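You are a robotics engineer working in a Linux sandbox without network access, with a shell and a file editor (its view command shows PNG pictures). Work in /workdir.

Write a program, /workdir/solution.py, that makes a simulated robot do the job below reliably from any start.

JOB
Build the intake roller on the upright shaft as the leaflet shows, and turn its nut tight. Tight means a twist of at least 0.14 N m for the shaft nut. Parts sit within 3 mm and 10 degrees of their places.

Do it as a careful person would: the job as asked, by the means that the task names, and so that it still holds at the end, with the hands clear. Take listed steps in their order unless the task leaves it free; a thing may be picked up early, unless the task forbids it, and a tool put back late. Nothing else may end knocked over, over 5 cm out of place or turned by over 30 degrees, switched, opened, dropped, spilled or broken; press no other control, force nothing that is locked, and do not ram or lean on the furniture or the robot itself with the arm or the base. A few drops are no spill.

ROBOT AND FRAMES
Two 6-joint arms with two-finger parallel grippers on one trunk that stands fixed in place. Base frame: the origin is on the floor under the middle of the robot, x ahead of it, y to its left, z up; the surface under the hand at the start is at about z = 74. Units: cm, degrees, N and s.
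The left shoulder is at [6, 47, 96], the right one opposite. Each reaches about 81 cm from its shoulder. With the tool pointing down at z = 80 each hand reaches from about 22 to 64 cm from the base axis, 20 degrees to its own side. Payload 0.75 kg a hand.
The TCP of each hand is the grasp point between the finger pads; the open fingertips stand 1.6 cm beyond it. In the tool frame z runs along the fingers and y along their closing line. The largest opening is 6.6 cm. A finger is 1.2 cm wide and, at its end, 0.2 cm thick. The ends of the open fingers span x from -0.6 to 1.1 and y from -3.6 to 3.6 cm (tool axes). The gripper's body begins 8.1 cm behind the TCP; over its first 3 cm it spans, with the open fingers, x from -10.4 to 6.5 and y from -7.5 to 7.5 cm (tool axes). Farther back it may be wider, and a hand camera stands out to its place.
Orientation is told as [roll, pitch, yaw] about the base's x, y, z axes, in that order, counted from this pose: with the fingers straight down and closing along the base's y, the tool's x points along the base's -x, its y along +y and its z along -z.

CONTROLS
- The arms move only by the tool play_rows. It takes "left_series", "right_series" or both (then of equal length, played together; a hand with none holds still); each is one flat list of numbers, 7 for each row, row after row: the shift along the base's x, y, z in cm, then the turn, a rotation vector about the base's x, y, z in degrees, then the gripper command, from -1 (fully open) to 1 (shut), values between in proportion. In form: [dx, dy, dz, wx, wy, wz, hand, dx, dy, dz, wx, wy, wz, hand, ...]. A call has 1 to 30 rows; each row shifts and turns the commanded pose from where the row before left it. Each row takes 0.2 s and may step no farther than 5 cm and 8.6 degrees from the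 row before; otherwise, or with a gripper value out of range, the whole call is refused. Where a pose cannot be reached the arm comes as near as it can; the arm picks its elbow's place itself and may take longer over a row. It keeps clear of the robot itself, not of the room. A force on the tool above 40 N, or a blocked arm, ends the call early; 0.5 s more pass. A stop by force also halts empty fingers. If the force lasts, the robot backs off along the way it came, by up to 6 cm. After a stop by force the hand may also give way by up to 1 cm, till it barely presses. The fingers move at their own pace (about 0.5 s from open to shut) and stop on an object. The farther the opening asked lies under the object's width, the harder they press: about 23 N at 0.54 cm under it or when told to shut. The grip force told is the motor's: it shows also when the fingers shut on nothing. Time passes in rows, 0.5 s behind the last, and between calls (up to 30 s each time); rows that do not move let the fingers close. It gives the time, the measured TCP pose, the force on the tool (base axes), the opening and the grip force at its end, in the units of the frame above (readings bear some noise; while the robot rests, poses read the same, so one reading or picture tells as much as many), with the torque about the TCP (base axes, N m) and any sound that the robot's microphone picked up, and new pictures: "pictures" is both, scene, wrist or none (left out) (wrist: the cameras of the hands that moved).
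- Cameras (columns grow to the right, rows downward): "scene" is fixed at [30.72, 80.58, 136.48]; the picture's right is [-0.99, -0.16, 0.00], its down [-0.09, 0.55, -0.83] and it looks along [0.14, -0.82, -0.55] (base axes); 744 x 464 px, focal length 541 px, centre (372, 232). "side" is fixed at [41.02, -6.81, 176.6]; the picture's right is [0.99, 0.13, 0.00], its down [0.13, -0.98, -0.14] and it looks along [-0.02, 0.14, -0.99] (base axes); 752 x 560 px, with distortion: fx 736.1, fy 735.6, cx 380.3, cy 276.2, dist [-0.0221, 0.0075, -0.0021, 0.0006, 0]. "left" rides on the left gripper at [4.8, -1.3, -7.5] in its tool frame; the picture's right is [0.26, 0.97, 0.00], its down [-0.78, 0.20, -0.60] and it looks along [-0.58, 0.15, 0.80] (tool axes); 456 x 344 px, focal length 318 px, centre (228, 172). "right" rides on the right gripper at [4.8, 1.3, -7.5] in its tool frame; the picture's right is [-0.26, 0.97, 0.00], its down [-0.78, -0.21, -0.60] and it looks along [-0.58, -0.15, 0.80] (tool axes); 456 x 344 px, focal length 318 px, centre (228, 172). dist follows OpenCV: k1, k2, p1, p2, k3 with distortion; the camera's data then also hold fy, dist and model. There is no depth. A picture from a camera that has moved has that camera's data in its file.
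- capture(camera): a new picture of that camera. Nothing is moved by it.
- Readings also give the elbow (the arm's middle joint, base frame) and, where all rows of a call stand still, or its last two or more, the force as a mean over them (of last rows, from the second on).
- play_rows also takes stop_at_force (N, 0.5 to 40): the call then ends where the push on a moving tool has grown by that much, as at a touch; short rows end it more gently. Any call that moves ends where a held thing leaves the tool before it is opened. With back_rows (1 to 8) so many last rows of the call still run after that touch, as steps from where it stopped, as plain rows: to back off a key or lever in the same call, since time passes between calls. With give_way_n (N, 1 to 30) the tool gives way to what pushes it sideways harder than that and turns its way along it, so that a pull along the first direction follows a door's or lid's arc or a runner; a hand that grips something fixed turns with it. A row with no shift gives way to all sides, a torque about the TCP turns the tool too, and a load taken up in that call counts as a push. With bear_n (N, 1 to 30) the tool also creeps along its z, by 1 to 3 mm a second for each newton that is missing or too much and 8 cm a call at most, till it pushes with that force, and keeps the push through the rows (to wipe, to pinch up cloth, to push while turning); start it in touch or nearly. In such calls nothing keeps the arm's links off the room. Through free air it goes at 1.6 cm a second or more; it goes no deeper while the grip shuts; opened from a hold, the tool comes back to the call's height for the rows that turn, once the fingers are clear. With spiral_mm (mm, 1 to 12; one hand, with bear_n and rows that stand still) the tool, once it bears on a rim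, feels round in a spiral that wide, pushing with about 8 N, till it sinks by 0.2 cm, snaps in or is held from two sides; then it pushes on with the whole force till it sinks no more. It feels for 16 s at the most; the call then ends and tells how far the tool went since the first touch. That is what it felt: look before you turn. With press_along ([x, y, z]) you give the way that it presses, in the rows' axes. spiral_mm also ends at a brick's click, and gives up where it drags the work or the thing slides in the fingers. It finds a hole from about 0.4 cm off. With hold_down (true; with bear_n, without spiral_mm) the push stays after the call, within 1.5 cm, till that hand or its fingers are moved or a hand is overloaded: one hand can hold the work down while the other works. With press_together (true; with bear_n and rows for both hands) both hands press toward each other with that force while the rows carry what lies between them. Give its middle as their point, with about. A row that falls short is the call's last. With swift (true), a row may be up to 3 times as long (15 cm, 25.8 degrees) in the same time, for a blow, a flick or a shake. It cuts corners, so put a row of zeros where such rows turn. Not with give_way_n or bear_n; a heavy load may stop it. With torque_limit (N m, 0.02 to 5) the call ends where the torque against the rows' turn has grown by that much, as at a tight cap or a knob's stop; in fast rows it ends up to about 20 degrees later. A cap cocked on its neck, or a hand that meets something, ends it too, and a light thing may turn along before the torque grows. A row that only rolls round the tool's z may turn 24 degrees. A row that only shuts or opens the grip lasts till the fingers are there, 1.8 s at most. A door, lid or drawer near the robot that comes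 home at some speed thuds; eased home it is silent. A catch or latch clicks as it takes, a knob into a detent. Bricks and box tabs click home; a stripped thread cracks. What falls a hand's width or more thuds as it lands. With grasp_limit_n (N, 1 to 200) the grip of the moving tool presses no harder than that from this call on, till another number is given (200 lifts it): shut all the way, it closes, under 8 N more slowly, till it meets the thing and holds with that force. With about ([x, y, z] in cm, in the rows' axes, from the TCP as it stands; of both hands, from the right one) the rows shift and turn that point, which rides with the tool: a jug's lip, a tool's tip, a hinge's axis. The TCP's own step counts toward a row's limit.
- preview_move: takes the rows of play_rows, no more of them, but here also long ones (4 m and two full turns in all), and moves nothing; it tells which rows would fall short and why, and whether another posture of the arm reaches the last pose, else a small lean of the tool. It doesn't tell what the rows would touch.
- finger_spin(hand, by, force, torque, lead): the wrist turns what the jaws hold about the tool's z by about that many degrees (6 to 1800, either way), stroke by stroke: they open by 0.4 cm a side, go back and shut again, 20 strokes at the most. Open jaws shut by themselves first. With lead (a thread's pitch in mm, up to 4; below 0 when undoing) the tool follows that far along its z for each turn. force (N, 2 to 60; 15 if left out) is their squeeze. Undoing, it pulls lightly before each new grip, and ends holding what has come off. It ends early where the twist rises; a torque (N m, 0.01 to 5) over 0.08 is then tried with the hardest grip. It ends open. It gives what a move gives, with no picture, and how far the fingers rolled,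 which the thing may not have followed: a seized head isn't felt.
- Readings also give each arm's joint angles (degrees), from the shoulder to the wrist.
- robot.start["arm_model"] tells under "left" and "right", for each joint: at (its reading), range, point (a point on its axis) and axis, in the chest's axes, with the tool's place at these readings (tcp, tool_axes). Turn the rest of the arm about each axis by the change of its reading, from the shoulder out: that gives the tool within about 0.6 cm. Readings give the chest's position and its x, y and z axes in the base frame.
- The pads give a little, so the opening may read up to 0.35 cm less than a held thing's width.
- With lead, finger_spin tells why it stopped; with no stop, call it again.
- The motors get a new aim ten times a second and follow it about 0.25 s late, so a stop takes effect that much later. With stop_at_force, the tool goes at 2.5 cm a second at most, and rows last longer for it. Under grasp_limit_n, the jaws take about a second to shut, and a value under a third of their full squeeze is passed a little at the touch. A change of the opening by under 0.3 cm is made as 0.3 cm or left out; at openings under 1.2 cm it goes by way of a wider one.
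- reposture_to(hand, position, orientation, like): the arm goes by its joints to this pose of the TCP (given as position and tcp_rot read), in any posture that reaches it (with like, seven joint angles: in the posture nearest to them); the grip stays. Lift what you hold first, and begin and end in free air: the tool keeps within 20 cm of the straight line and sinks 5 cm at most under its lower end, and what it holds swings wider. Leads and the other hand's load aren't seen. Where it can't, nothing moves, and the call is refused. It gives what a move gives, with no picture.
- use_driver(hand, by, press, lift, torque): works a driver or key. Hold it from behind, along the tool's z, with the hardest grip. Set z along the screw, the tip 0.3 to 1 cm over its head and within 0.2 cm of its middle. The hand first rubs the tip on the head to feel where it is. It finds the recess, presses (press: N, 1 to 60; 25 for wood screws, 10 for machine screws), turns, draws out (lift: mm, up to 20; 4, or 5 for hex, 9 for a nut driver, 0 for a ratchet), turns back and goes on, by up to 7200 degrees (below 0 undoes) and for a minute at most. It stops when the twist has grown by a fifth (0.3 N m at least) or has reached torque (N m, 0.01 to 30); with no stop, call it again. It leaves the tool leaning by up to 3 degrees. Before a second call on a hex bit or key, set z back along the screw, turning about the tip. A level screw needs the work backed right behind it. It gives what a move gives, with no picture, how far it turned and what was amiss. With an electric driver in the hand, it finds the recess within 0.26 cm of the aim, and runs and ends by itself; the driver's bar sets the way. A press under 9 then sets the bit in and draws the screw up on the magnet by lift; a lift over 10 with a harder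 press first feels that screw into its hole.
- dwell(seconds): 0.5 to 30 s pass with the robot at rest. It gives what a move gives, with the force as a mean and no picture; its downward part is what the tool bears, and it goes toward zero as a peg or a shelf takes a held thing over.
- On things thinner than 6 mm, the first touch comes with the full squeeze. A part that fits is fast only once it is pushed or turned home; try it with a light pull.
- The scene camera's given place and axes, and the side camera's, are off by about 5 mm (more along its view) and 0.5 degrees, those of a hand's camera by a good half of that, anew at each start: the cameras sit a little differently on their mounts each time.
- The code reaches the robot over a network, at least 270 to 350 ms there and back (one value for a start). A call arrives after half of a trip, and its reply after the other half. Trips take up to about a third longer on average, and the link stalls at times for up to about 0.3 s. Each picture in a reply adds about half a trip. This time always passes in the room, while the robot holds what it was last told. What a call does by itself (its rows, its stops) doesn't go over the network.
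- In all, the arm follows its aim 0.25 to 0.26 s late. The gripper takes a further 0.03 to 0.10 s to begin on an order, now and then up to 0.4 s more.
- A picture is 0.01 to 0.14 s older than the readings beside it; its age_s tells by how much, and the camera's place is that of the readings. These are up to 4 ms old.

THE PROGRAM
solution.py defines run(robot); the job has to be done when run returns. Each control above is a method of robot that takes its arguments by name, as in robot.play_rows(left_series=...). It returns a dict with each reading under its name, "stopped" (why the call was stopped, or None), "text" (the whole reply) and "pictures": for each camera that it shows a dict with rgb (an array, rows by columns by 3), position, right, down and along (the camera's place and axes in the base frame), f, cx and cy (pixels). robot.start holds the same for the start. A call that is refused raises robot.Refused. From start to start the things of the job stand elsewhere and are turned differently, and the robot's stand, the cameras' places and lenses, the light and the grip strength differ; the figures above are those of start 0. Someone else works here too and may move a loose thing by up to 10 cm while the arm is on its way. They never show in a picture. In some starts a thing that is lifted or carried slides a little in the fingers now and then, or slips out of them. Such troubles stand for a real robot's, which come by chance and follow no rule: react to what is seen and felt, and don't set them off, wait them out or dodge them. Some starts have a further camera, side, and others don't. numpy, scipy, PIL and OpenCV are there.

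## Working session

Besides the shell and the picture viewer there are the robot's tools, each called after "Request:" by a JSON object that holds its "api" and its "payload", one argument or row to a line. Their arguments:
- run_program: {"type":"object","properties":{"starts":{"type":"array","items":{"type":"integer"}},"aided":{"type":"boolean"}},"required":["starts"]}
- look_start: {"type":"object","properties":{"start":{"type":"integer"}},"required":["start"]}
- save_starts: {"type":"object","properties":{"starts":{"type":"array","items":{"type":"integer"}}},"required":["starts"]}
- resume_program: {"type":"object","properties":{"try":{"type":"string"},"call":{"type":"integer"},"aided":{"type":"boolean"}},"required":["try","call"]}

Start 0 reads:
time: 0.0
left_position: [31.07, 16.77, 105.05]
left_tcp_rot: [0.6, 0.6, -0.1]
left_ft_force: [-0.5, 0.8, 0.9]
left_moment: [0.04, 0.02, 0.01]
left_width: 6.59
left_gripper_force: 0.2
left_joint angles: [50.3, 7.1, 0.0, 83.0, 0.1, 90.9, 50.1]
left_elbow: [12.11, 39.63, 124.99]
right_position: [34.33, -7.58, 102.37]
right_tcp_rot: [-0.7, 0.6, 0.4]
right_ft_force: [0.0, 0.5, -0.4]
right_moment: [0.03, -0.01, 0.01]
right_width: 6.59
right_gripper_force: 0.1
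right_joint angles: [54.2, 27.1, 0.0, 58.3, 0.1, 95.5, 53.8]
right_elbow: [17.1, -31.6, 120.01]
chest position: [-0.02, -0.0, 95.99]
chest axes: [[1.0, 0.0, 0.0], [0.0, 1.0, 0.0], [0.0, 0.0, 1.0]]
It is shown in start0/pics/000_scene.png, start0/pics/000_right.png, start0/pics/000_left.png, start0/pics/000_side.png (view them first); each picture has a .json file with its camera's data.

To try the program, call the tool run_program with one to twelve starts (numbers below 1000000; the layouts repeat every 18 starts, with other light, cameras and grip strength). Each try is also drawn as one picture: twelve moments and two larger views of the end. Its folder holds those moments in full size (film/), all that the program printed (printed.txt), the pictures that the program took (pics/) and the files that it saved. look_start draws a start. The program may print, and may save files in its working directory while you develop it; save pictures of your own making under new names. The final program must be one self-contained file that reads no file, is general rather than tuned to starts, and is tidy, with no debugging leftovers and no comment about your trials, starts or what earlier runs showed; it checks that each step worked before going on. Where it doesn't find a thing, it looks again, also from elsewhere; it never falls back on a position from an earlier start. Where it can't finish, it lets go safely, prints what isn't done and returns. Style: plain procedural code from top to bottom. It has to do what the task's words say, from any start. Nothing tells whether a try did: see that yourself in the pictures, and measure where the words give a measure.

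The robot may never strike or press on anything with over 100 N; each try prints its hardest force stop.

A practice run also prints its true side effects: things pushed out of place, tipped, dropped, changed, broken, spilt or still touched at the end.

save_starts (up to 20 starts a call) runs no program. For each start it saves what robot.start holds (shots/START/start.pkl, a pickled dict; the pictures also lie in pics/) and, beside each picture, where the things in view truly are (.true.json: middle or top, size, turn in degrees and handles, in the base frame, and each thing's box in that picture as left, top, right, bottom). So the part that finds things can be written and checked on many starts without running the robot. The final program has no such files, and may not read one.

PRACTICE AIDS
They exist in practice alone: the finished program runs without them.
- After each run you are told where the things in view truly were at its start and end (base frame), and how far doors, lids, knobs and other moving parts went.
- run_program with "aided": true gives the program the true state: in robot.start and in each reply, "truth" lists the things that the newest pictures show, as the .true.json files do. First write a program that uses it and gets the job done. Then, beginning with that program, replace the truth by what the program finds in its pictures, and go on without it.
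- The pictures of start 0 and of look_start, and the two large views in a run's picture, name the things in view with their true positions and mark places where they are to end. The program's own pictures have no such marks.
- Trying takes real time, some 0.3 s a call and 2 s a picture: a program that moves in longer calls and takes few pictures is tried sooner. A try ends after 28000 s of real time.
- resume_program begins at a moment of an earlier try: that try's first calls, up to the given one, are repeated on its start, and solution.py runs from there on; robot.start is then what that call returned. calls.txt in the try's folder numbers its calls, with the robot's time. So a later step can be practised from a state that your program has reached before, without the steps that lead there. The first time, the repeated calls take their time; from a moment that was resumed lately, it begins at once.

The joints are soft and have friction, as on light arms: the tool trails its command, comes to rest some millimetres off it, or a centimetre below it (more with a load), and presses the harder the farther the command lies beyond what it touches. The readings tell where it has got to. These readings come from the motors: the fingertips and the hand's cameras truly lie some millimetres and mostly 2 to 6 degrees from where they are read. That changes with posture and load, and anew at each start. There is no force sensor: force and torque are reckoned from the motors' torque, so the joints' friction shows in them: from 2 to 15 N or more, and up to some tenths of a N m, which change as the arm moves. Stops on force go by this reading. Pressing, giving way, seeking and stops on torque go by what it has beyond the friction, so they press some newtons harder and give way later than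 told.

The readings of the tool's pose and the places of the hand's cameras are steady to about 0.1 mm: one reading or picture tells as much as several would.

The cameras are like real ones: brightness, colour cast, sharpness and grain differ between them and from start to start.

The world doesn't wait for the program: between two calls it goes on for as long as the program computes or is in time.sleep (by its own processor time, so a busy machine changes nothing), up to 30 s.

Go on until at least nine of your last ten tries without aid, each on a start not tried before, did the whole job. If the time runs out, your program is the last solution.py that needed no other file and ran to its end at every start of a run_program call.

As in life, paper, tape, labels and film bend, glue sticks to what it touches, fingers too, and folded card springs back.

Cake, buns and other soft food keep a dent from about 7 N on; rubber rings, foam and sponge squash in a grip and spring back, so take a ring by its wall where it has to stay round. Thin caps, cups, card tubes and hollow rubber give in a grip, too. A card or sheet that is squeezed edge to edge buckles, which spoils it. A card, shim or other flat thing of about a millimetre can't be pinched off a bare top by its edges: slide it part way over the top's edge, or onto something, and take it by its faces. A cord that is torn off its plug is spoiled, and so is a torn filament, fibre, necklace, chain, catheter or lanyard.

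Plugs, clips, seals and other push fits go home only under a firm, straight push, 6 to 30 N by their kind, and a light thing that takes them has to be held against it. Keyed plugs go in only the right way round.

```bash
cd /workdir; ls -laR . | head -50; cat start0/pics/*.json; nproc; free -g; python3 -c "import cv2, scipy, numpy; print(cv2.__version__, scipy.__version__, numpy.__version__)"
```

```text
.:
total 16
drwxr-xr-x  4 agent agent 4096 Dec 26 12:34 .
drwxr-xr-x 22 root  root  4096 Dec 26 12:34 ..
drwxr-xr-x  2 agent agent 4096 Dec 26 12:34 pics
drwxr-xr-x  3 agent agent 4096 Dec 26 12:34 start0

./pics:
total 8
drwxr-xr-x 2 agent agent 4096 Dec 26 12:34 .
drwxr-xr-x 4 agent agent 4096 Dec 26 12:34 ..

./start0:
total 12
drwxr-xr-x 3 agent agent 4096 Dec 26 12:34 .
drwxr-xr-x 4 agent agent 4096 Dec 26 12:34 ..
drwxr-xr-x 2 agent agent 4096 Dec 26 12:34 pics

./start0/pics:
total 1544
drwxr-xr-x 2 agent agent   4096 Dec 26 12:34 .
drwxr-xr-x 3 agent agent   4096 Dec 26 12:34 ..
-rw-r--r-- 1 agent agent    193 Jan  1  1970 000_left.json
-rw-r--r-- 1 agent agent 224888 Jan  1  1970 000_left.png
-rw-r--r-- 1 agent agent    195 Jan  1  1970 000_right.json
-rw-r--r-- 1 agent agent 210923 Jan  1  1970 000_right.png
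-rw-r--r-- 1 agent agent    196 Jan  1  1970 000_scene.json
-rw-r--r-- 1 agent agent 603433 Jan  1  1970 000_scene.png
-rw-r--r-- 1 agent agent    272 Jan  1  1970 000_side.json
-rw-r--r-- 1 agent agent 511941 Jan  1  1970 000_side.png
{"position": [26.3, 15.4, 112.62], "right": [-0.2541, 0.9671, 0.0144], "down": [0.7838, 0.1972, 0.5889], "along": [0.5667, 0.161, -0.8081], "f": 317.7, "cx": 228.0, "cy": 172.0, "age_s": 0.095}{"position": [29.59, -6.2, 109.99], "right": [0.2489, 0.9684, -0.0153], "down": [0.7849, -0.1924, 0.589], "along": [0.5673, -0.1586, -0.808], "f": 317.7, "cx": 228.0, "cy": 172.0, "age_s": 0.101}{"position": [30.72, 80.58, 136.48], "right": [-0.9865, -0.1639, 0.0], "down": [-0.0909, 0.5474, -0.8319], "along": [0.1363, -0.8207, -0.5549], "f": 541.1, "cx": 372.0, "cy": 232.0, "age_s": 0.09}{"position": [41.02, -6.81, 176.6], "right": [0.9914, 0.131, 0.0], "down": [0.1297, -0.9811, -0.1435], "along": [-0.0188, 0.1422, -0.9897], "f": 736.1, "cx": 380.3, "cy": 276.2, "fy": 735.6, "dist": [-0.0221, 0.0075, -0.0021, 0.0006, 0], "model": "radial", "age_s": 0.105}2
               total        used        free      shared  buff/cache   available
Mem:               3           0           3           0           0           3
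Swap:              0           0           0
4.12.0 1.16.1 2.3.5
```

View /workdir/start0/pics/000_scene.png

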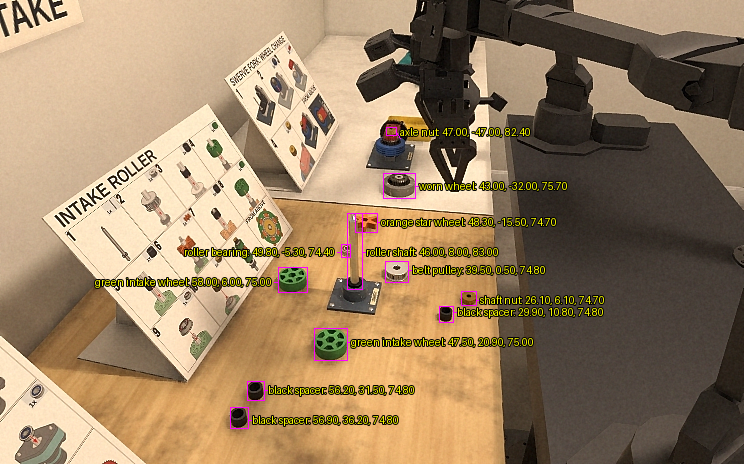

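View /workdir/start0/pics/000_side.png

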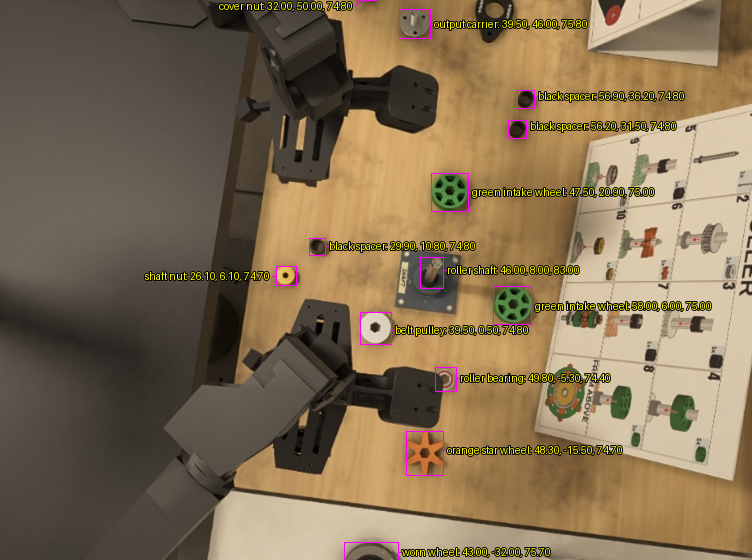

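View /workdir/start0/pics/000_right.png

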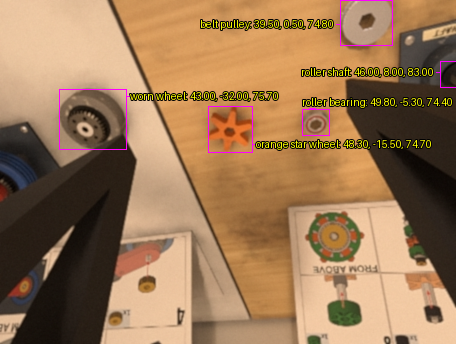

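View /workdir/start0/pics/000_left.png

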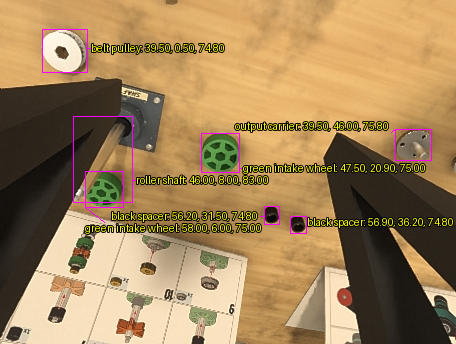

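Request:
{"api": "save_starts", "payload": {
  "starts": [0,1,2,3,4,5,6,7,8,9,10,11,12,13,14,15,16,17]
}}

```text
shots/0: start.pkl, pics/000_scene.true.json, pics/000_right.true.json, pics/000_left.true.json, pics/000_side.true.json
shots/1: start.pkl, pics/000_scene.true.json, pics/000_right.true.json, pics/000_left.true.json, pics/000_side.true.json
shots/2: start.pkl, pics/000_scene.true.json, pics/000_right.true.json, pics/000_left.true.json, pics/000_side.true.json
shots/3: start.pkl, pics/000_scene.true.json, pics/000_right.true.json, pics/000_left.true.json, pics/000_side.true.json
shots/4: start.pkl, pics/000_scene.true.json, pics/000_right.true.json, pics/000_left.true.json, pics/000_side.true.json
shots/5: start.pkl, pics/000_scene.true.json, pics/000_right.true.json, pics/000_left.true.json, pics/000_side.true.json
shots/6: start.pkl, pics/000_scene.true.json, pics/000_right.true.json, pics/000_left.true.json, pics/000_side.true.json
shots/7: start.pkl, pics/000_scene.true.json, pics/000_right.true.json, pics/000_left.true.json, pics/000_side.true.json
shots/8: start.pkl, pics/000_scene.true.json, pics/000_right.true.json, pics/000_left.true.json, pics/000_side.true.json
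shots/9: start.pkl, pics/000_scene.true.json, pics/000_right.true.json, pics/000_left.true.json, pics/000_side.true.json
shots/10: start.pkl, pics/000_scene.true.json, pics/000_right.true.json, pics/000_left.true.json, pics/000_side.true.json
shots/11: start.pkl, pics/000_scene.true.json, pics/000_right.true.json, pics/000_left.true.json, pics/000_side.true.json
shots/12: start.pkl, pics/000_scene.true.json, pics/000_right.true.json, pics/000_left.true.json, pics/000_side.true.json
shots/13: start.pkl, pics/000_scene.true.json, pics/000_right.true.json, pics/000_left.true.json, pics/000_side.true.json
shots/14: start.pkl, pics/000_scene.true.json, pics/000_right.true.json, pics/000_left.true.json, pics/000_side.true.json
shots/15: start.pkl, pics/000_scene.true.json, pics/000_right.true.json, pics/000_left.true.json, pics/000_side.true.json
shots/16: start.pkl, pics/000_scene.true.json, pics/000_right.true.json, pics/000_left.true.json, pics/000_side.true.json
shots/17: start.pkl, pics/000_scene.true.json, pics/000_right.true.json, pics/000_left.true.json, pics/000_side.true.json
```

Request:
{"api": "look_start", "payload": {
  "start": 1
}}

```text
time: 0.0
left_position: [33.61, 10.7, 102.34]
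left_tcp_rot: [0.8, 0.6, -0.2]
left_ft_force: [-0.2, 0.2, 0.4]
left_moment: [-0.01, 0.02, -0.03]
left_width: 6.6
left_gripper_force: 0.1
left_joint angles: [52.7, 20.2, 0.0, 69.4, 0.0, 91.4, 52.5]
left_elbow: [15.69, 34.29, 122.11]
right_position: [30.81, -17.28, 107.73]
right_tcp_rot: [-0.6, 0.5, 0.3]
right_ft_force: [-0.7, 0.4, 0.1]
right_moment: [-0.03, -0.01, 0.01]
right_width: 6.6
right_gripper_force: 0.0
right_joint angles: [50.1, 6.0, 0.0, 79.2, 0.0, 95.5, 49.8]
right_elbow: [11.8, -40.0, 125.21]
chest position: [0.01, -0.0, 96.01]
chest axes: [[1.0, 0.0, 0.0], [0.0, 1.0, 0.0], [0.0, 0.0, 1.0]]
pictures: runs/002_start1/pics/000_scene.png, runs/002_start1/pics/000_right.png, runs/002_start1/pics/000_left.png, runs/002_start1/pics/000_side.png
```

```bash
cd /workdir; ls shots/0 shots/0/pics; cat shots/0/pics/000_scene.true.json; echo; python3 -c "
import pickle
d=pickle.load(open('shots/0/start.pkl','rb'))
for k,v in d.items():
    if k=='pictures':
        for c,p in v.items(): print(c,{a:(b if a!='rgb' else b.shape) for a,b in p.items()})
    else: print(k,':',v)
"
```

```text
shots/0:
pics
start.pkl

shots/0/pics:
000_left.json
000_left.png
000_left.true.json
000_right.json
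000_right.png
000_right.true.json
000_scene.json
000_scene.png
000_scene.true.json
000_side.json
000_side.png
000_side.true.json
{"time_s": 0.0, "things": [{"name": "belt pulley", "centre": [39.5, 0.5, 74.8], "size": [4.3, 4.3, 1.7], "yaw": -178.0, "tilt": 0, "foot_top_z": [74.0, 75.7], "box": [385, 261, 408, 282]}, {"name": "black spacer", "centre": [29.9, 10.8, 74.8], "size": [2.2, 2.2, 1.6], "yaw": 72.0, "tilt": 0, "foot_top_z": [74.0, 75.6], "box": [439, 306, 453, 322]}, {"name": "green intake wheel", "centre": [47.5, 20.9, 75.0], "size": [5.1, 5.1, 2.0], "yaw": 156.0, "tilt": 0, "foot_top_z": [74.0, 76.0], "box": [314, 328, 347, 360]}, {"name": "black spacer", "centre": [56.9, 36.2, 74.8], "size": [2.2, 2.2, 1.6], "yaw": -22.0, "tilt": 0, "foot_top_z": [74.0, 75.6], "box": [230, 407, 248, 428]}, {"name": "orange star wheel", "centre": [48.3, -15.5, 74.7], "size": [5.8, 5.1, 1.4], "yaw": -85.0, "tilt": 0, "foot_top_z": [74.0, 75.4], "box": [355, 213, 377, 232]}, {"name": "black spacer", "centre": [56.2, 31.5, 74.8], "size": [2.2, 2.2, 1.6], "yaw": 69.0, "tilt": 0, "foot_top_z": [74.0, 75.6], "box": [247, 381, 264, 400]}, {"name": "green intake wheel", "centre": [58.0, 6.0, 75.0], "size": [5.1, 5.1, 2.0], "yaw": 90.0, "tilt": 0, "foot_top_z": [74.0, 76.0], "box": [278, 267, 307, 292]}, {"name": "roller bearing", "centre": [49.8, -5.3, 74.4], "size": [3.2, 3.2, 0.9], "yaw": -108.0, "tilt": 0, "foot_top_z": [74.0, 74.9], "box": [341, 244, 350, 257]}, {"name": "shaft nut", "centre": [26.1, 6.1, 74.7], "size": [2.6, 2.6, 1.3], "yaw": 123.0, "tilt": 0, "foot_top_z": [74.0, 75.3], "box": [461, 291, 476, 305]}, {"name": "roller shaft", "centre": [46.0, 8.0, 83.0], "size": [2.6, 2.6, 16.8], "yaw": -90.0, "tilt": 0, "foot_top_z": [74.6, 91.4], "box": [347, 213, 362, 289]}, {"name":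 "worn wheel", "centre": [43.0, -32.0, 75.7], "size": [7.6, 7.6, 3.5], "yaw": -90.0, "tilt": 0, "foot_top_z": [74.0, 77.5], "box": [383, 173, 415, 198]}, {"name": "output carrier", "centre": [39.5, 46.0, 75.8], "size": [4.5, 4.5, 3.6], "yaw": -50.0, "tilt": 0, "foot_top_z": [74.0, 77.6]}, {"name": "cover nut", "centre": [32.0, 50.0, 74.8], "size": [2.5, 2.5, 1.6], "yaw": -90.0, "tilt": 0, "foot_top_z": [74.0, 75.6]}, {"name": "axle nut", "centre": [47.0, -47.0, 82.4], "size": [2.6, 2.6, 1.3], "yaw": -90.0, "tilt": 0, "foot_top_z": [81.7, 83.0], "box": [386, 127, 396, 135]}]}
stopped : None
text : time: 0.0
left_position: [31.07, 16.77, 105.05]
left_tcp_rot: [0.6, 0.6, -0.1]
left_ft_force: [-0.5, 0.8, 0.9]
left_moment: [0.04, 0.02, 0.01]
left_width: 6.59
left_gripper_force: 0.2
left_joint angles: [50.3, 7.1, 0.0, 83.0, 0.1, 90.9, 50.1]
left_elbow: [12.11, 39.63, 124.99]
right_position: [34.33, -7.58, 102.37]
right_tcp_rot: [-0.7, 0.6, 0.4]
right_ft_force: [0.0, 0.5, -0.4]
right_moment: [0.03, -0.01, 0.01]
right_width: 6.59
right_gripper_force: 0.1
right_joint angles: [54.2, 27.1, 0.0, 58.3, 0.1, 95.5, 53.8]
right_elbow: [17.1, -31.6, 120.01]
chest position: [-0.02, -0.0, 95.99]
chest axes: [[1.0, 0.0, 0.0], [0.0, 1.0, 0.0], [0.0, 0.0, 1.0]]
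time : 0.0
left_position : [31.07, 16.77, 105.05]
left_tcp_rot : [0.6, 0.6, -0.1]
left_ft_force : [-0.5, 0.8, 0.9]
left_moment : [0.04, 0.02, 0.01]
left_width : 6.59
left_gripper_force : 0.2
left_joint angles : [50.3, 7.1, 0.0, 83.0, 0.1, 90.9, 50.1]
left_elbow : [12.11, 39.63, 124.99]
right_position : [34.33, -7.58, 102.37]
right_tcp_rot : [-0.7, 0.6, 0.4]
right_ft_force : [0.0, 0.5, -0.4]
right_moment : [0.03, -0.01, 0.01]
right_width : 6.59
right_gripper_force : 0.1
right_joint angles : [54.2, 27.1, 0.0, 58.3, 0.1, 95.5, 53.8]
right_elbow : [17.1, -31.6, 120.01]
chest position : [-0.02, -0.0, 95.99]
chest axes : [[1.0, 0.0, 0.0], [0.0, 1.0, 0.0], [0.0, 0.0, 1.0]]
scene {'position': array([ 30.72,  80.58, 136.48]), 'right': array([-0.9865, -0.1639,  0.    ]), 'down': array([-0.0909,  0.5474, -0.8319]), 'along': array([ 0.1363, -0.8207, -0.5549]), 'f': 541.1, 'cx': 372.0, 'cy': 232.0, 'age_s': 0.09, 'rgb': (464, 744, 3)}
right {'position': array([ 29.59,  -6.2 , 109.99]), 'right': array([ 0.2489,  0.9684, -0.0153]), 'down': array([ 0.7849, -0.1924,  0.589 ]), 'along': array([ 0.5673, -0.1586, -0.808 ]), 'f': 317.7, 'cx': 228.0, 'cy': 172.0, 'age_s': 0.101, 'rgb': (344, 456, 3)}
left {'position': array([ 26.3 ,  15.4 , 112.62]), 'right': array([-0.2541,  0.9671,  0.0144]), 'down': array([0.7838, 0.1972, 0.5889]), 'along': array([ 0.5667,  0.161 , -0.8081]), 'f': 317.7, 'cx': 228.0, 'cy': 172.0, 'age_s': 0.095, 'rgb': (344, 456, 3)}
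side {'position': array([ 41.02,  -6.81, 176.6 ]), 'right': array([0.9914, 0.131 , 0.    ]), 'down': array([ 0.1297, -0.9811, -0.1435]), 'along': array([-0.0188,  0.1422, -0.9897]), 'f': 736.1, 'cx': 380.3, 'cy': 276.2, 'fy': 735.6, 'dist': array([-0.0221,  0.0075, -0.0021,  0.0006,  0.    ]), 'model': 'radial', 'age_s': 0.105, 'rgb': (560, 752, 3)}
arm_model : {'left': {'at': [50.27, 7.06, 0.0, 82.96, 0.12, 90.89, 50.07], 'range': [[-175.0, 175.0], [-104.0, 70.0], [0.0, 0.0], [2.0, 178.0], [-175.0, 175.0], [-105.0, 126.0], [-175.0, 175.0]], 'point': [[6.0, 47.0, -4.8], [6.0, 47.0, 0.0], [6.0, 47.0, 0.0], [12.14, 39.62, 29.04], [24.92, 24.24, 29.03], [31.31, 16.55, 29.03], [31.19, 16.66, 18.55]], 'axis': [[0.0, 0.0, -1.0], [0.769, 0.6392, 0.0], [0.0, 0.0, 0.0], [0.769, 0.6392, 0.0], [-0.6392, 0.769, 0.0004], [0.769, 0.6392, -0.002], [0.0118, -0.011, 0.9999]], 'slides': [False, False, False, False, False, False, False], 'tcp': [31.08, 16.77, 9.06], 'tool_axes': [[-0.9999, 0.0026, 0.011], [0.0027, 0.9999, 0.011], [-0.011, 0.011, -0.9999]]}, 'right': {'at': [54.24, 27.15, 0.0, 58.33, 0.13, 95.51, 53.82], 'range': [[-175.0, 175.0], [-104.0, 70.0], [0.0, 0.0], [2.0, 178.0], [-175.0, 175.0], [-105.0, 126.0], [-175.0, 175.0]], 'point': [[6.0, -47.0, -4.81], [6.0, -47.0, 0.0], [6.0, -47.0, 0.0], [17.1, -31.59, 23.98], [28.75, -15.41, 25.56], [34.57, -7.33, 26.34], [34.45, -7.46, 15.87]], 'axis': [[0.0, 0.0, 1.0], [-0.8114, 0.5844, 0.0], [0.0, 0.0, 0.0], [-0.8114, 0.5844, 0.0], [0.5826, 0.8089, 0.0788], [-0.8115, 0.5843, 0.0023], [-0.012, -0.0127, -0.9998]], 'slides': [False, False, False, False, False, False, False], 'tcp': [34.34, -7.58, 6.37], 'tool_axes': [[-0.9999, -0.0067, 0.0113], [-0.0068, 0.9999, -0.0127], [-0.0112, -0.0127, -0.9999]]}}
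```

View /workdir/runs/002_start1/pics/000_scene.png

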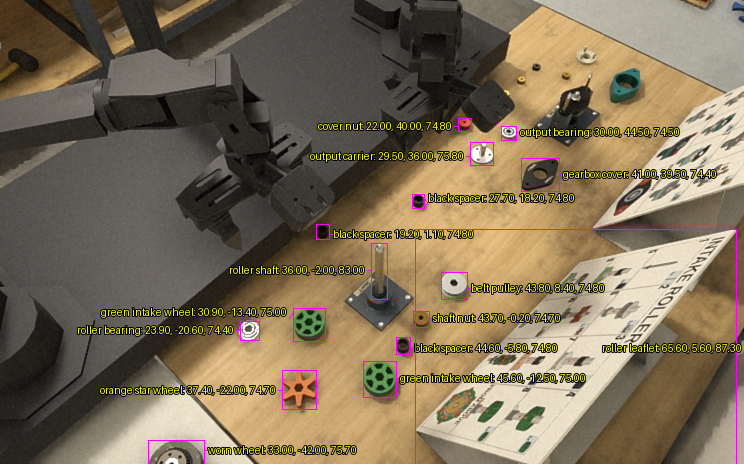

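```bash
cd /workdir; mkdir -p v; cat > sheet.py <<'E'
import pickle, numpy as np, cv2, json,sys
for cam in ['scene','side','left','right']:
    ims=[]
    for s in range(18):
        d=pickle.load(open(f'shots/{s}/start.pkl','rb'))
        p=d['pictures'].get(cam)
        if p is None: im=np.zeros((400,600,3),np.uint8)
        else:
            im=cv2.resize(p['rgb'][:,:,::-1],(600,400),interpolation=cv2.INTER_AREA)
        im=im.copy();cv2.putText(im,str(s),(5,30),0,1,(0,255,255),2)
        ims.append(im)
    for h in range(2):
        a=np.vstack([np.hstack(ims[h*9+r*3:h*9+r*3+3]) for r in range(3)])
        cv2.imwrite(f'v/sheet_{cam}_{h}.jpg',a)
for s in range(18):
    d=pickle.load(open(f'shots/{s}/start.pkl','rb'))
    print(s,d['left_position'],d['right_position'],[(c,p['rgb'].shape[:2],p['f']) for c,p in d['pictures'].items()],d['pictures']['scene']['position'], d['arm_model']['left']['point'][1], d['chest position'])
    T={}
    for c in d['pictures']:
        for t in json.load(open(f'shots/{s}/pics/000_{c}.true.json'))['things']:
            T[(t['name'],tuple(t.get('centre',[0]))) ]=t
    for k in sorted(T):
        if k[0] in ('belt pulley','black spacer','green intake wheel','orange star wheel','roller bearing','shaft nut','roller shaft','roller leaflet') or s==0: print('    ',k,T[k].get('yaw'),T[k].get('size'),T[k].get('tilt'))
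E
python3 sheet.py
```

```text
0 [31.07, 16.77, 105.05] [34.33, -7.58, 102.37] [('scene', (464, 744), 541.1), ('right', (344, 456), 317.7), ('left', (344, 456), 317.7), ('side', (560, 752), 736.1)] [ 30.72  80.58 136.48] [6.0, 47.0, 0.0] [-0.02, -0.0, 95.99]
     ('axle nut', (47.0, -47.0, 82.4)) -90.0 [2.6, 2.6, 1.3] 0
     ('belt pulley', (39.5, 0.5, 74.8)) -178.0 [4.3, 4.3, 1.7] 0
     ('black spacer', (29.9, 10.8, 74.8)) 72.0 [2.2, 2.2, 1.6] 0
     ('black spacer', (56.2, 31.5, 74.8)) 69.0 [2.2, 2.2, 1.6] 0
     ('black spacer', (56.9, 36.2, 74.8)) -22.0 [2.2, 2.2, 1.6] 0
     ('cover nut', (32.0, 50.0, 74.8)) -90.0 [2.5, 2.5, 1.6] 0
     ('green intake wheel', (47.5, 20.9, 75.0)) 156.0 [5.1, 5.1, 2.0] 0
     ('green intake wheel', (58.0, 6.0, 75.0)) 90.0 [5.1, 5.1, 2.0] 0
     ('orange star wheel', (48.3, -15.5, 74.7)) -85.0 [5.8, 5.1, 1.4] 0
     ('output carrier', (39.5, 46.0, 75.8)) -50.0 [4.5, 4.5, 3.6] 0
     ('roller bearing', (49.8, -5.3, 74.4)) -108.0 [3.2, 3.2, 0.9] 0
     ('roller shaft', (46.0, 8.0, 83.0)) -90.0 [2.6, 2.6, 16.8] 0
     ('shaft nut', (26.1, 6.1, 74.7)) 123.0 [2.6, 2.6, 1.3] 0
     ('worn wheel', (43.0, -32.0, 75.7)) -90.0 [7.6, 7.6, 3.5] 0
1 [33.61, 10.7, 102.34] [30.81, -17.28, 107.73] [('scene', (464, 744), 585.6), ('right', (344, 456), 317.7), ('left', (344, 456), 317.7), ('side', (560, 752), 736.1)] [ 67.07 -36.43 162.77] [6.0, 47.0, 0.0] [0.01, -0.0, 96.01]
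     ('belt pulley', (43.8, 8.4, 74.8)) -105.0 [4.3, 4.3, 1.7] 0
     ('black spacer', (19.2, 1.1, 74.8)) -105.0 [2.2, 2.2, 1.6] 0
     ('black spacer', (27.7, 18.2, 74.8)) 122.0 [2.2, 2.2, 1.6] 0
     ('black spacer', (44.6, -5.8, 74.8)) -60.0 [2.2, 2.2, 1.6] 0
     ('green intake wheel', (30.9, -13.4, 75.0)) 8.0 [5.1, 5.1, 2.0] 0
     ('green intake wheel', (45.6, -12.5, 75.0)) 16.0 [5.1, 5.1, 2.0] 0
     ('orange star wheel', (37.4, -22.0, 74.7)) -103.0 [5.8, 5.1, 1.4] 0
     ('roller bearing', (23.9, -20.6, 74.4)) 27.0 [3.2, 3.2, 0.9] 0
     ('roller leaflet', (65.6, 5.6, 87.3)) -94.0 [42.0, 19.3, 26.5] 0
     ('roller shaft', (36.0, -2.0, 83.0)) -90.0 [2.6, 2.6, 16.8] 0
     ('shaft nut', (43.7, -0.2, 74.7)) -163.0 [2.6, 2.6, 1.3] 0
2 [25.99, 12.7, 107.97] [34.23, -8.26, 102.37] [('scene', (464, 744), 573.9), ('right', (344, 456), 317.7), ('left', (344, 456), 317.7), ('side', (560, 752), 736.1)] [-19.01  44.1  135.01] [6.0, 47.0, 0.0] [-0.01, -0.0, 96.0]
     ('belt pulley', (32.9, 22.0, 74.8)) 62.0 [4.3, 4.3, 1.7] 0
     ('black spacer', (26.0, -8.8, 74.8)) -37.0 [2.2, 2.2, 1.6] 0
     ('black spacer', (27.4, -1.7, 74.8)) 111.0 [2.2, 2.2, 1.6] 0
     ('black spacer', (35.9, -14.2, 74.8)) -15.0 [2.2, 2.2, 1.6] 0
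     ('green intake wheel', (43.6, 19.4, 75.0)) -54.0 [5.1, 5.1, 2.0] 0
     ('green intake wheel', (43.8, 6.9, 75.0)) -8.0 [5.1, 5.1, 2.0] 0
     ('orange star wheel', (46.4, -23.3, 74.7)) -92.0 [5.8, 5.1, 1.4] 0
     ('roller bearing', (23.1, -27.1, 74.4)) 164.0 [3.2, 3.2, 0.9] 0
     ('roller leaflet', (67.3, 4.6, 87.3)) -85.0 [42.0, 19.3, 26.5] 0
     ('roller shaft', (36.0, -2.0, 83.0)) -90.0 [2.6, 2.6, 16.8] 0
     ('shaft nut', (37.4, 8.2, 74.7)) -102.0 [2.6, 2.6, 1.3] 0
3 [30.74, 17.52, 106.08] [32.31, -14.01, 102.5] [('scene', (464, 744), 526.6), ('right', (344, 456), 317.7), ('left', (344, 456), 317.7), ('side', (560, 752), 549.9)] [ 76.79 -44.48 141.78] [6.0, 47.0, 0.0] [0.0, 0.01, 96.01]
     ('belt pulley', (31.8, 1.4, 74.8)) -68.0 [4.3, 4.3, 1.7] 0
     ('black spacer', (30.4, 27.0, 74.8)) -17.0 [2.2, 2.2, 1.6] 0
     ('black spacer', (38.3, 42.2, 74.8)) 140.0 [2.2, 2.2, 1.6] 0
     ('black spacer', (57.3, 17.0, 74.8)) 122.0 [2.2, 2.2, 1.6] 0
     ('green intake wheel', (45.3, 28.1, 75.0)) 14.0 [5.1, 5.1, 2.0] 0
     ('green intake wheel', (49.2, 1.3, 75.0)) -33.0 [5.1, 5.1, 2.0] 0
     ('orange star wheel', (55.7, -7.6, 74.7)) 89.0 [5.8, 5.1, 1.4] 0
     ('roller bearing', (37.8, -8.3, 74.4)) -152.0 [3.2, 3.2, 0.9] 0
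     ('roller shaft', (46.0, 13.0, 83.0)) -90.0 [2.6, 2.6, 16.8] 0
     ('shaft nut', (42.6, -13.9, 74.7)) -143.0 [2.6, 2.6, 1.3] 0
4 [27.26, 9.66, 108.97] [28.52, -20.82, 111.88] [('scene', (464, 744), 632.9), ('right', (344, 456), 317.7), ('left', (344, 456), 317.7), ('side', (560, 752), 736.1)] [ 29.03 -64.58 154.82] [6.0, 47.0, 0.0] [-0.01, -0.0, 95.97]
     ('belt pulley', (59.5, -23.7, 74.8)) -113.0 [4.3, 4.3, 1.7] 0
     ('black spacer', (55.3, 24.4, 74.8)) -31.0 [2.2, 2.2, 1.6] 0
     ('black spacer', (55.9, -0.8, 74.8)) -29.0 [2.2, 2.2, 1.6] 0
     ('black spacer', (60.3, -12.3, 74.8)) 58.0 [2.2, 2.2, 1.6] 0
     ('green intake wheel', (29.2, 9.1, 75.0)) -109.0 [5.1, 5.1, 2.0] 0
     ('green intake wheel', (40.4, 7.9, 75.0)) 138.0 [5.1, 5.1, 2.0] 0
     ('orange star wheel', (51.5, -25.8, 74.7)) -116.0 [5.8, 5.1, 1.4] 0
     ('roller bearing', (37.8, -21.7, 74.4)) 169.0 [3.2, 3.2, 0.9] 0
     ('roller shaft', (46.0, -2.0, 83.0)) -90.0 [2.6, 2.6, 16.8] 0
     ('shaft nut', (31.4, -3.5, 74.7)) -89.0 [2.6, 2.6, 1.3] 0
5 [27.64, 8.33, 109.26] [26.07, -12.5, 108.85] [('scene', (464, 744), 610.8), ('right', (344, 456), 317.7), ('left', (344, 456), 317.7), ('side', (560, 752), 736.1)] [ 49.62 -69.19 143.89] [6.0, 47.0, 0.0] [-0.0, -0.01, 96.0]
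     ('belt pulley', (34.7, -15.1, 74.8)) 34.0 [4.3, 4.3, 1.7] 0
     ('black spacer', (41.8, 17.3, 74.8)) -156.0 [2.2, 2.2, 1.6] 0
     ('black spacer', (54.6, 25.9, 74.8)) 93.0 [2.2, 2.2, 1.6] 0
     ('black spacer', (62.0, 24.0, 74.8)) 152.0 [2.2, 2.2, 1.6] 0
     ('green intake wheel', (37.1, 5.5, 75.0)) 51.0 [5.1, 5.1, 2.0] 0
     ('green intake wheel', (42.1, 24.7, 75.0)) 78.0 [5.1, 5.1, 2.0] 0
     ('orange star wheel', (45.3, -16.9, 74.7)) -166.0 [5.8, 5.1, 1.4] 0
     ('roller bearing', (45.5, 11.1, 74.4)) -130.0 [3.2, 3.2, 0.9] 0
     ('roller shaft', (51.0, 3.0, 83.0)) -90.0 [2.6, 2.6, 16.8] 0
     ('shaft nut', (59.4, -12.2, 74.7)) 159.0 [2.6, 2.6, 1.3] 0
6 [31.94, 15.03, 102.45] [31.44, -16.09, 107.09] [('scene', (464, 744), 512.1), ('right', (344, 456), 317.7), ('left', (344, 456), 317.7), ('side', (560, 752), 603.0)] [ 75.36 -38.34 157.13] [6.0, 47.0, 0.0] [-0.01, 0.01, 96.02]
     ('belt pulley', (40.4, 10.7, 74.8)) -60.0 [4.3, 4.3, 1.7] 0
     ('black spacer', (41.6, 19.1, 74.8)) 163.0 [2.2, 2.2, 1.6] 0
     ('black spacer', (46.7, 10.0, 74.8)) -88.0 [2.2, 2.2, 1.6] 0
     ('black spacer', (48.5, 5.9, 74.8)) -96.0 [2.2, 2.2, 1.6] 0
     ('green intake wheel', (31.4, -2.8, 75.0)) -45.0 [5.1, 5.1, 2.0] 0
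     ('green intake wheel', (54.0, 12.4, 75.0)) 153.0 [5.1, 5.1, 2.0] 0
     ('orange star wheel', (29.0, -15.1, 74.7)) -172.0 [5.8, 5.1, 1.4] 0
     ('roller bearing', (32.9, 11.9, 74.4)) 24.0 [3.2, 3.2, 0.9] 0
     ('roller shaft', (46.0, -2.0, 83.0)) -90.0 [2.6, 2.6, 16.8] 0
     ('shaft nut', (52.0, -14.2, 74.7)) 88.0 [2.6, 2.6, 1.3] 0
7 [33.68, 10.47, 102.39] [36.53, -20.12, 104.81] [('scene', (464, 744), 637.4), ('right', (344, 456), 317.7), ('left', (344, 456), 317.7), ('side', (560, 752), 627.9)] [ 70.11 -79.05 167.3 ] [6.0, 47.0, 0.0] [0.0, -0.01, 96.0]
     ('belt pulley', (35.1, -12.4, 74.8)) 164.0 [4.3, 4.3, 1.7] 0
     ('black spacer', (30.3, 18.4, 74.8)) -104.0 [2.2, 2.2, 1.6] 0
     ('black spacer', (43.5, 2.8, 74.8)) -49.0 [2.2, 2.2, 1.6] 0
     ('black spacer', (44.6, -2.0, 74.8)) 138.0 [2.2, 2.2, 1.6] 0
     ('green intake wheel', (42.8, 10.6, 75.0)) 83.0 [5.1, 5.1, 2.0] 0
     ('green intake wheel', (51.4, 17.9, 75.0)) -147.0 [5.1, 5.1, 2.0] 0
     ('orange star wheel', (47.2, -14.8, 74.7)) -149.0 [5.8, 5.1, 1.4] 0
     ('roller bearing', (27.0, 0.8, 74.4)) -54.0 [3.2, 3.2, 0.9] 0
     ('roller leaflet', (68.5, -3.3, 87.3)) -96.0 [42.0, 19.3, 26.5] 0
     ('roller shaft', (36.0, -2.0, 83.0)) -90.0 [2.6, 2.6, 16.8] 0
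     ('shaft nut', (28.4, -10.2, 74.7)) -175.0 [2.6, 2.6, 1.3] 0
8 [28.07, 6.71, 105.19] [30.91, -17.15, 111.96] [('scene', (464, 744), 488.1), ('right', (344, 456), 317.7), ('left', (344, 456), 317.7), ('side', (560, 752), 736.1)] [ 71.32  38.19 157.8 ] [6.0, 47.0, 0.0] [-0.02, -0.01, 96.01]
     ('belt pulley', (57.8, -18.5, 74.8)) 160.0 [4.3, 4.3, 1.7] 0
     ('black spacer', (32.6, -12.4, 74.8)) 51.0 [2.2, 2.2, 1.6] 0
     ('black spacer', (40.4, -24.7, 74.8)) -37.0 [2.2, 2.2, 1.6] 0
     ('black spacer', (43.0, 4.3, 74.8)) 111.0 [2.2, 2.2, 1.6] 0
     ('green intake wheel', (46.3, 14.7, 75.0)) 18.0 [5.1, 5.1, 2.0] 0
     ('green intake wheel', (55.9, -10.9, 75.0)) 97.0 [5.1, 5.1, 2.0] 0
     ('orange star wheel', (43.7, -13.8, 74.7)) -60.0 [5.8, 5.1, 1.4] 0
     ('roller bearing', (51.4, -21.6, 74.4)) -101.0 [3.2, 3.2, 0.9] 0
     ('roller shaft', (46.0, -7.0, 83.0)) -90.0 [2.6, 2.6, 16.8] 0
     ('shaft nut', (26.6, -15.2, 74.7)) -140.0 [2.6, 2.6, 1.3] 0
9 [28.74, 2.4, 106.99] [35.78, -38.62, 108.51] [('scene', (464, 744), 637.4), ('right', (344, 456), 317.7), ('left', (344, 456), 317.7), ('side', (560, 752), 736.1)] [  2.18 -87.54 137.81] [6.0, 47.0, 0.0] [0.01, 0.0, 95.99]
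     ('belt pulley', (27.3, -26.5, 74.8)) 104.0 [4.3, 4.3, 1.7] 0
     ('black spacer', (35.9, -26.0, 74.8)) 31.0 [2.2, 2.2, 1.6] 0
     ('black spacer', (45.3, -36.6, 74.8)) -68.0 [2.2, 2.2, 1.6] 0
     ('black spacer', (53.8, -7.1, 74.8)) -169.0 [2.2, 2.2, 1.6] 0
     ('green intake wheel', (51.7, -32.4, 75.0)) -66.0 [5.1, 5.1, 2.0] 0
     ('green intake wheel', (53.5, 5.4, 75.0)) 151.0 [5.1, 5.1, 2.0] 0
     ('orange star wheel', (59.7, -19.6, 74.7)) -163.0 [5.8, 5.1, 1.4] 0
     ('roller bearing', (44.3, -12.7, 74.4)) -48.0 [3.2, 3.2, 0.9] 0
     ('roller shaft', (46.0, -22.0, 83.0)) -90.0 [2.6, 2.6, 16.8] 0
     ('shaft nut', (33.7, -9.1, 74.7)) 171.0 [2.6, 2.6, 1.3] 0
10 [31.44, 16.23, 105.56] [33.06, -12.29, 105.47] [('scene', (464, 744), 618.8), ('right', (344, 456), 317.7), ('left', (344, 456), 317.7), ('side', (560, 752), 736.1)] [  0.5  -23.36 160.35] [6.0, 47.0, 0.0] [-0.01, -0.0, 96.0]
     ('belt pulley', (41.6, -11.0, 74.8)) -82.0 [4.3, 4.3, 1.7] 0
     ('black spacer', (19.0, 10.8, 74.8)) 156.0 [2.2, 2.2, 1.6] 0
     ('black spacer', (27.4, 5.3, 74.8)) 116.0 [2.2, 2.2, 1.6] 0
     ('black spacer', (28.8, -4.2, 74.8)) 167.0 [2.2, 2.2, 1.6] 0
     ('green intake wheel', (40.4, 26.2, 75.0)) -81.0 [5.1, 5.1, 2.0] 0
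     ('green intake wheel', (48.4, 1.0, 75.0)) 8.0 [5.1, 5.1, 2.0] 0
     ('orange star wheel', (41.5, 13.2, 74.7)) -100.0 [5.8, 5.1, 1.4] 0
     ('roller bearing', (30.4, -16.2, 74.4)) -177.0 [3.2, 3.2, 0.9] 0
     ('roller leaflet', (66.9, 6.9, 87.3)) -98.0 [42.0, 19.3, 26.5] 0
     ('roller shaft', (36.0, 3.0, 83.0)) -90.0 [2.6, 2.6, 16.8] 0
     ('shaft nut', (47.3, -10.6, 74.7)) 21.0 [2.6, 2.6, 1.3] 0
11 [27.42, 9.13, 105.38] [37.07, -19.16, 102.43] [('scene', (464, 744), 637.4), ('right', (344, 456), 317.7), ('left', (344, 456), 317.7), ('side', (560, 752), 619.1)] [   1.81 -102.77  155.79] [6.0, 47.0, 0.0] [0.03, 0.01, 96.01]
     ('belt pulley', (30.1, -27.9, 74.8)) -12.0 [4.3, 4.3, 1.7] 0
     ('black spacer', (30.8, 6.2, 74.8)) 37.0 [2.2, 2.2, 1.6] 0
     ('black spacer', (55.7, -4.8, 74.8)) 101.0 [2.2, 2.2, 1.6] 0
     ('black spacer', (57.0, -14.8, 74.8)) -39.0 [2.2, 2.2, 1.6] 0
     ('green intake wheel', (37.4, 18.9, 75.0)) -103.0 [5.1, 5.1, 2.0] 0
     ('green intake wheel', (57.6, 13.3, 75.0)) 64.0 [5.1, 5.1, 2.0] 0
     ('orange star wheel', (49.0, -18.1, 74.7)) -38.0 [5.8, 5.1, 1.4] 0
     ('roller bearing', (36.8, -16.3, 74.4)) -142.0 [3.2, 3.2, 0.9] 0
     ('roller leaflet', (77.0, -12.6, 87.3)) -94.0 [42.0, 19.3, 26.5] 0
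     ('roller shaft', (46.0, -7.0, 83.0)) -90.0 [2.6, 2.6, 16.8] 0
     ('shaft nut', (57.6, -26.2, 74.7)) 90.0 [2.6, 2.6, 1.3] 0
12 [34.88, 35.74, 114.89] [28.49, -4.5, 107.35] [('scene', (464, 744), 582.2), ('right', (344, 456), 317.7), ('left', (344, 456), 317.7), ('side', (560, 752), 618.0)] [ 77.9   62.78 149.25] [6.0, 47.0, 0.0] [-0.0, -0.01, 96.0]
     ('belt pulley', (35.7, 1.3, 74.8)) -31.0 [4.3, 4.3, 1.7] 0
     ('black spacer', (50.6, 18.9, 74.8)) -70.0 [2.2, 2.2, 1.6] 0
     ('black spacer', (55.8, 20.8, 74.8)) 97.0 [2.2, 2.2, 1.6] 0
     ('black spacer', (57.8, -14.0, 74.8)) -94.0 [2.2, 2.2, 1.6] 0
     ('green intake wheel', (29.0, 34.6, 75.0)) 164.0 [5.1, 5.1, 2.0] 0
     ('green intake wheel', (42.0, 29.5, 75.0)) -66.0 [5.1, 5.1, 2.0] 0
     ('orange star wheel', (30.9, 11.8, 74.7)) -75.0 [5.8, 5.1, 1.4] 0
     ('roller bearing', (43.5, 18.2, 74.4)) 5.0 [3.2, 3.2, 0.9] 0
     ('roller shaft', (46.0, 8.0, 83.0)) -90.0 [2.6, 2.6, 16.8] 0
     ('shaft nut', (39.0, -12.4, 74.7)) 5.0 [2.6, 2.6, 1.3] 0
13 [26.47, 11.72, 108.84] [27.58, -8.34, 107.4] [('scene', (464, 744), 550.8), ('right', (344, 456), 317.7), ('left', (344, 456), 317.7), ('side', (560, 752), 736.1)] [ 25.09 -70.18 138.42] [6.0, 47.0, 0.0] [-0.01, 0.01, 96.01]
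     ('belt pulley', (36.4, 7.0, 74.8)) -112.0 [4.3, 4.3, 1.7] 0
     ('black spacer', (29.7, -0.4, 74.8)) 25.0 [2.2, 2.2, 1.6] 0
     ('black spacer', (37.8, 22.3, 74.8)) -87.0 [2.2, 2.2, 1.6] 0
     ('black spacer', (46.4, 26.7, 74.8)) 15.0 [2.2, 2.2, 1.6] 0
     ('green intake wheel', (27.5, 18.5, 75.0)) -3.0 [5.1, 5.1, 2.0] 0
     ('green intake wheel', (48.4, 14.8, 75.0)) 4.0 [5.1, 5.1, 2.0] 0
     ('orange star wheel', (38.9, -23.6, 74.7)) -41.0 [5.8, 5.1, 1.4] 0
     ('roller bearing', (41.5, -10.8, 74.4)) 4.0 [3.2, 3.2, 0.9] 0
     ('roller shaft', (41.0, -2.0, 83.0)) -90.0 [2.6, 2.6, 16.8] 0
     ('shaft nut', (50.9, -1.9, 74.7)) 29.0 [2.6, 2.6, 1.3] 0
14 [28.84, 20.48, 112.15] [34.26, -7.98, 102.34] [('scene', (464, 744), 598.2), ('right', (344, 456), 317.7), ('left', (344, 456), 317.7), ('side', (560, 752), 634.1)] [ 26.49  68.46 160.84] [6.0, 47.0, 0.0] [-0.02, -0.0, 96.02]
     ('belt pulley', (51.4, -9.8, 74.8)) 111.0 [4.3, 4.3, 1.7] 0
     ('black spacer', (37.2, 8.3, 74.8)) 114.0 [2.2, 2.2, 1.6] 0
     ('black spacer', (51.2, 22.1, 74.8)) -12.0 [2.2, 2.2, 1.6] 0
     ('black spacer', (55.2, 14.2, 74.8)) -49.0 [2.2, 2.2, 1.6] 0
     ('green intake wheel', (30.3, 13.5, 75.0)) -155.0 [5.1, 5.1, 2.0] 0
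     ('green intake wheel', (47.5, 36.3, 75.0)) -146.0 [5.1, 5.1, 2.0] 0
     ('orange star wheel', (48.5, 1.0, 74.7)) 132.0 [5.8, 5.1, 1.4] 0
     ('roller bearing', (39.3, -13.1, 74.4)) -102.0 [3.2, 3.2, 0.9] 0
     ('roller shaft', (46.0, 8.0, 83.0)) -90.0 [2.6, 2.6, 16.8] 0
     ('shaft nut', (40.4, -4.2, 74.7)) 47.0 [2.6, 2.6, 1.3] 0
15 [34.35, 23.86, 107.25] [35.19, -2.48, 102.31] [('scene', (464, 744), 637.4), ('right', (344, 456), 317.7), ('left', (344, 456), 317.7), ('side', (560, 752), 736.1)] [ 12.65 -93.4  158.89] [6.0, 47.0, 0.0] [-0.01, 0.01, 95.99]
     ('belt pulley', (36.8, 16.0, 74.8)) 173.0 [4.3, 4.3, 1.7] 0
     ('black spacer', (28.3, -5.4, 74.8)) -6.0 [2.2, 2.2, 1.6] 0
     ('black spacer', (35.7, 26.0, 74.8)) -133.0 [2.2, 2.2, 1.6] 0
     ('black spacer', (47.2, 11.1, 74.8)) 12.0 [2.2, 2.2, 1.6] 0
     ('green intake wheel', (41.3, 31.7, 75.0)) 89.0 [5.1, 5.1, 2.0] 0
     ('green intake wheel', (45.1, -8.1, 75.0)) 171.0 [5.1, 5.1, 2.0] 0
     ('orange star wheel', (33.8, 3.6, 74.7)) 175.0 [5.8, 5.1, 1.4] 0
     ('roller bearing', (61.0, 6.1, 74.4)) 126.0 [3.2, 3.2, 0.9] 0
     ('roller shaft', (46.0, 3.0, 83.0)) -90.0 [2.6, 2.6, 16.8] 0
     ('shaft nut', (46.7, 16.2, 74.7)) 85.0 [2.6, 2.6, 1.3] 0
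16 [26.0, 12.66, 108.72] [36.97, -19.3, 102.43] [('scene', (464, 744), 557.9), ('right', (344, 456), 317.7), ('left', (344, 456), 317.7), ('side', (560, 752), 637.5)] [ 31.04  62.23 146.01] [6.0, 47.0, 0.0] [-0.01, 0.01, 95.99]
     ('belt pulley', (34.7, -9.1, 74.8)) 83.0 [4.3, 4.3, 1.7] 0
     ('black spacer', (45.2, 20.0, 74.8)) -106.0 [2.2, 2.2, 1.6] 0
     ('black spacer', (47.0, -17.9, 74.8)) 173.0 [2.2, 2.2, 1.6] 0
     ('black spacer', (52.6, -32.5, 74.8)) -44.0 [2.2, 2.2, 1.6] 0
     ('green intake wheel', (33.5, 9.0, 75.0)) -48.0 [5.1, 5.1, 2.0] 0
     ('green intake wheel', (45.7, 9.0, 75.0)) 177.0 [5.1, 5.1, 2.0] 0
     ('orange star wheel', (55.1, 5.5, 74.7)) -96.0 [5.8, 5.1, 1.4] 0
     ('roller bearing', (65.3, -19.4, 74.4)) -105.0 [3.2, 3.2, 0.9] 0
     ('roller shaft', (51.0, -7.0, 83.0)) -90.0 [2.6, 2.6, 16.8] 0
     ('shaft nut', (42.4, -2.7, 74.7)) 26.0 [2.6, 2.6, 1.3] 0
17 [28.42, 4.9, 106.51] [31.52, -27.53, 115.61] [('scene', (464, 744), 575.7), ('right', (344, 456), 317.7), ('left', (344, 456), 317.7), ('side', (560, 752), 541.5)] [ 32.38 -83.01 137.95] [6.0, 47.0, 0.0] [-0.01, -0.01, 96.01]
     ('belt pulley', (29.8, -25.6, 74.8)) 132.0 [4.3, 4.3, 1.7] 0
     ('black spacer', (38.5, 13.1, 74.8)) 158.0 [2.2, 2.2, 1.6] 0
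     ('black spacer', (49.1, -15.2, 74.8)) -24.0 [2.2, 2.2, 1.6] 0
     ('black spacer', (59.2, -2.4, 74.8)) -145.0 [2.2, 2.2, 1.6] 0
     ('green intake wheel', (29.1, -3.9, 75.0)) -128.0 [5.1, 5.1, 2.0] 0
     ('green intake wheel', (58.9, 8.2, 75.0)) -38.0 [5.1, 5.1, 2.0] 0
     ('orange star wheel', (61.8, -18.0, 74.7)) 114.0 [5.8, 5.1, 1.4] 0
     ('roller bearing', (46.9, 4.9, 74.4)) -42.0 [3.2, 3.2, 0.9] 0
     ('roller shaft', (46.0, -7.0, 83.0)) -90.0 [2.6, 2.6, 16.8] 0
     ('shaft nut', (43.7, -31.6, 74.7)) -78.0 [2.6, 2.6, 1.3] 0
```

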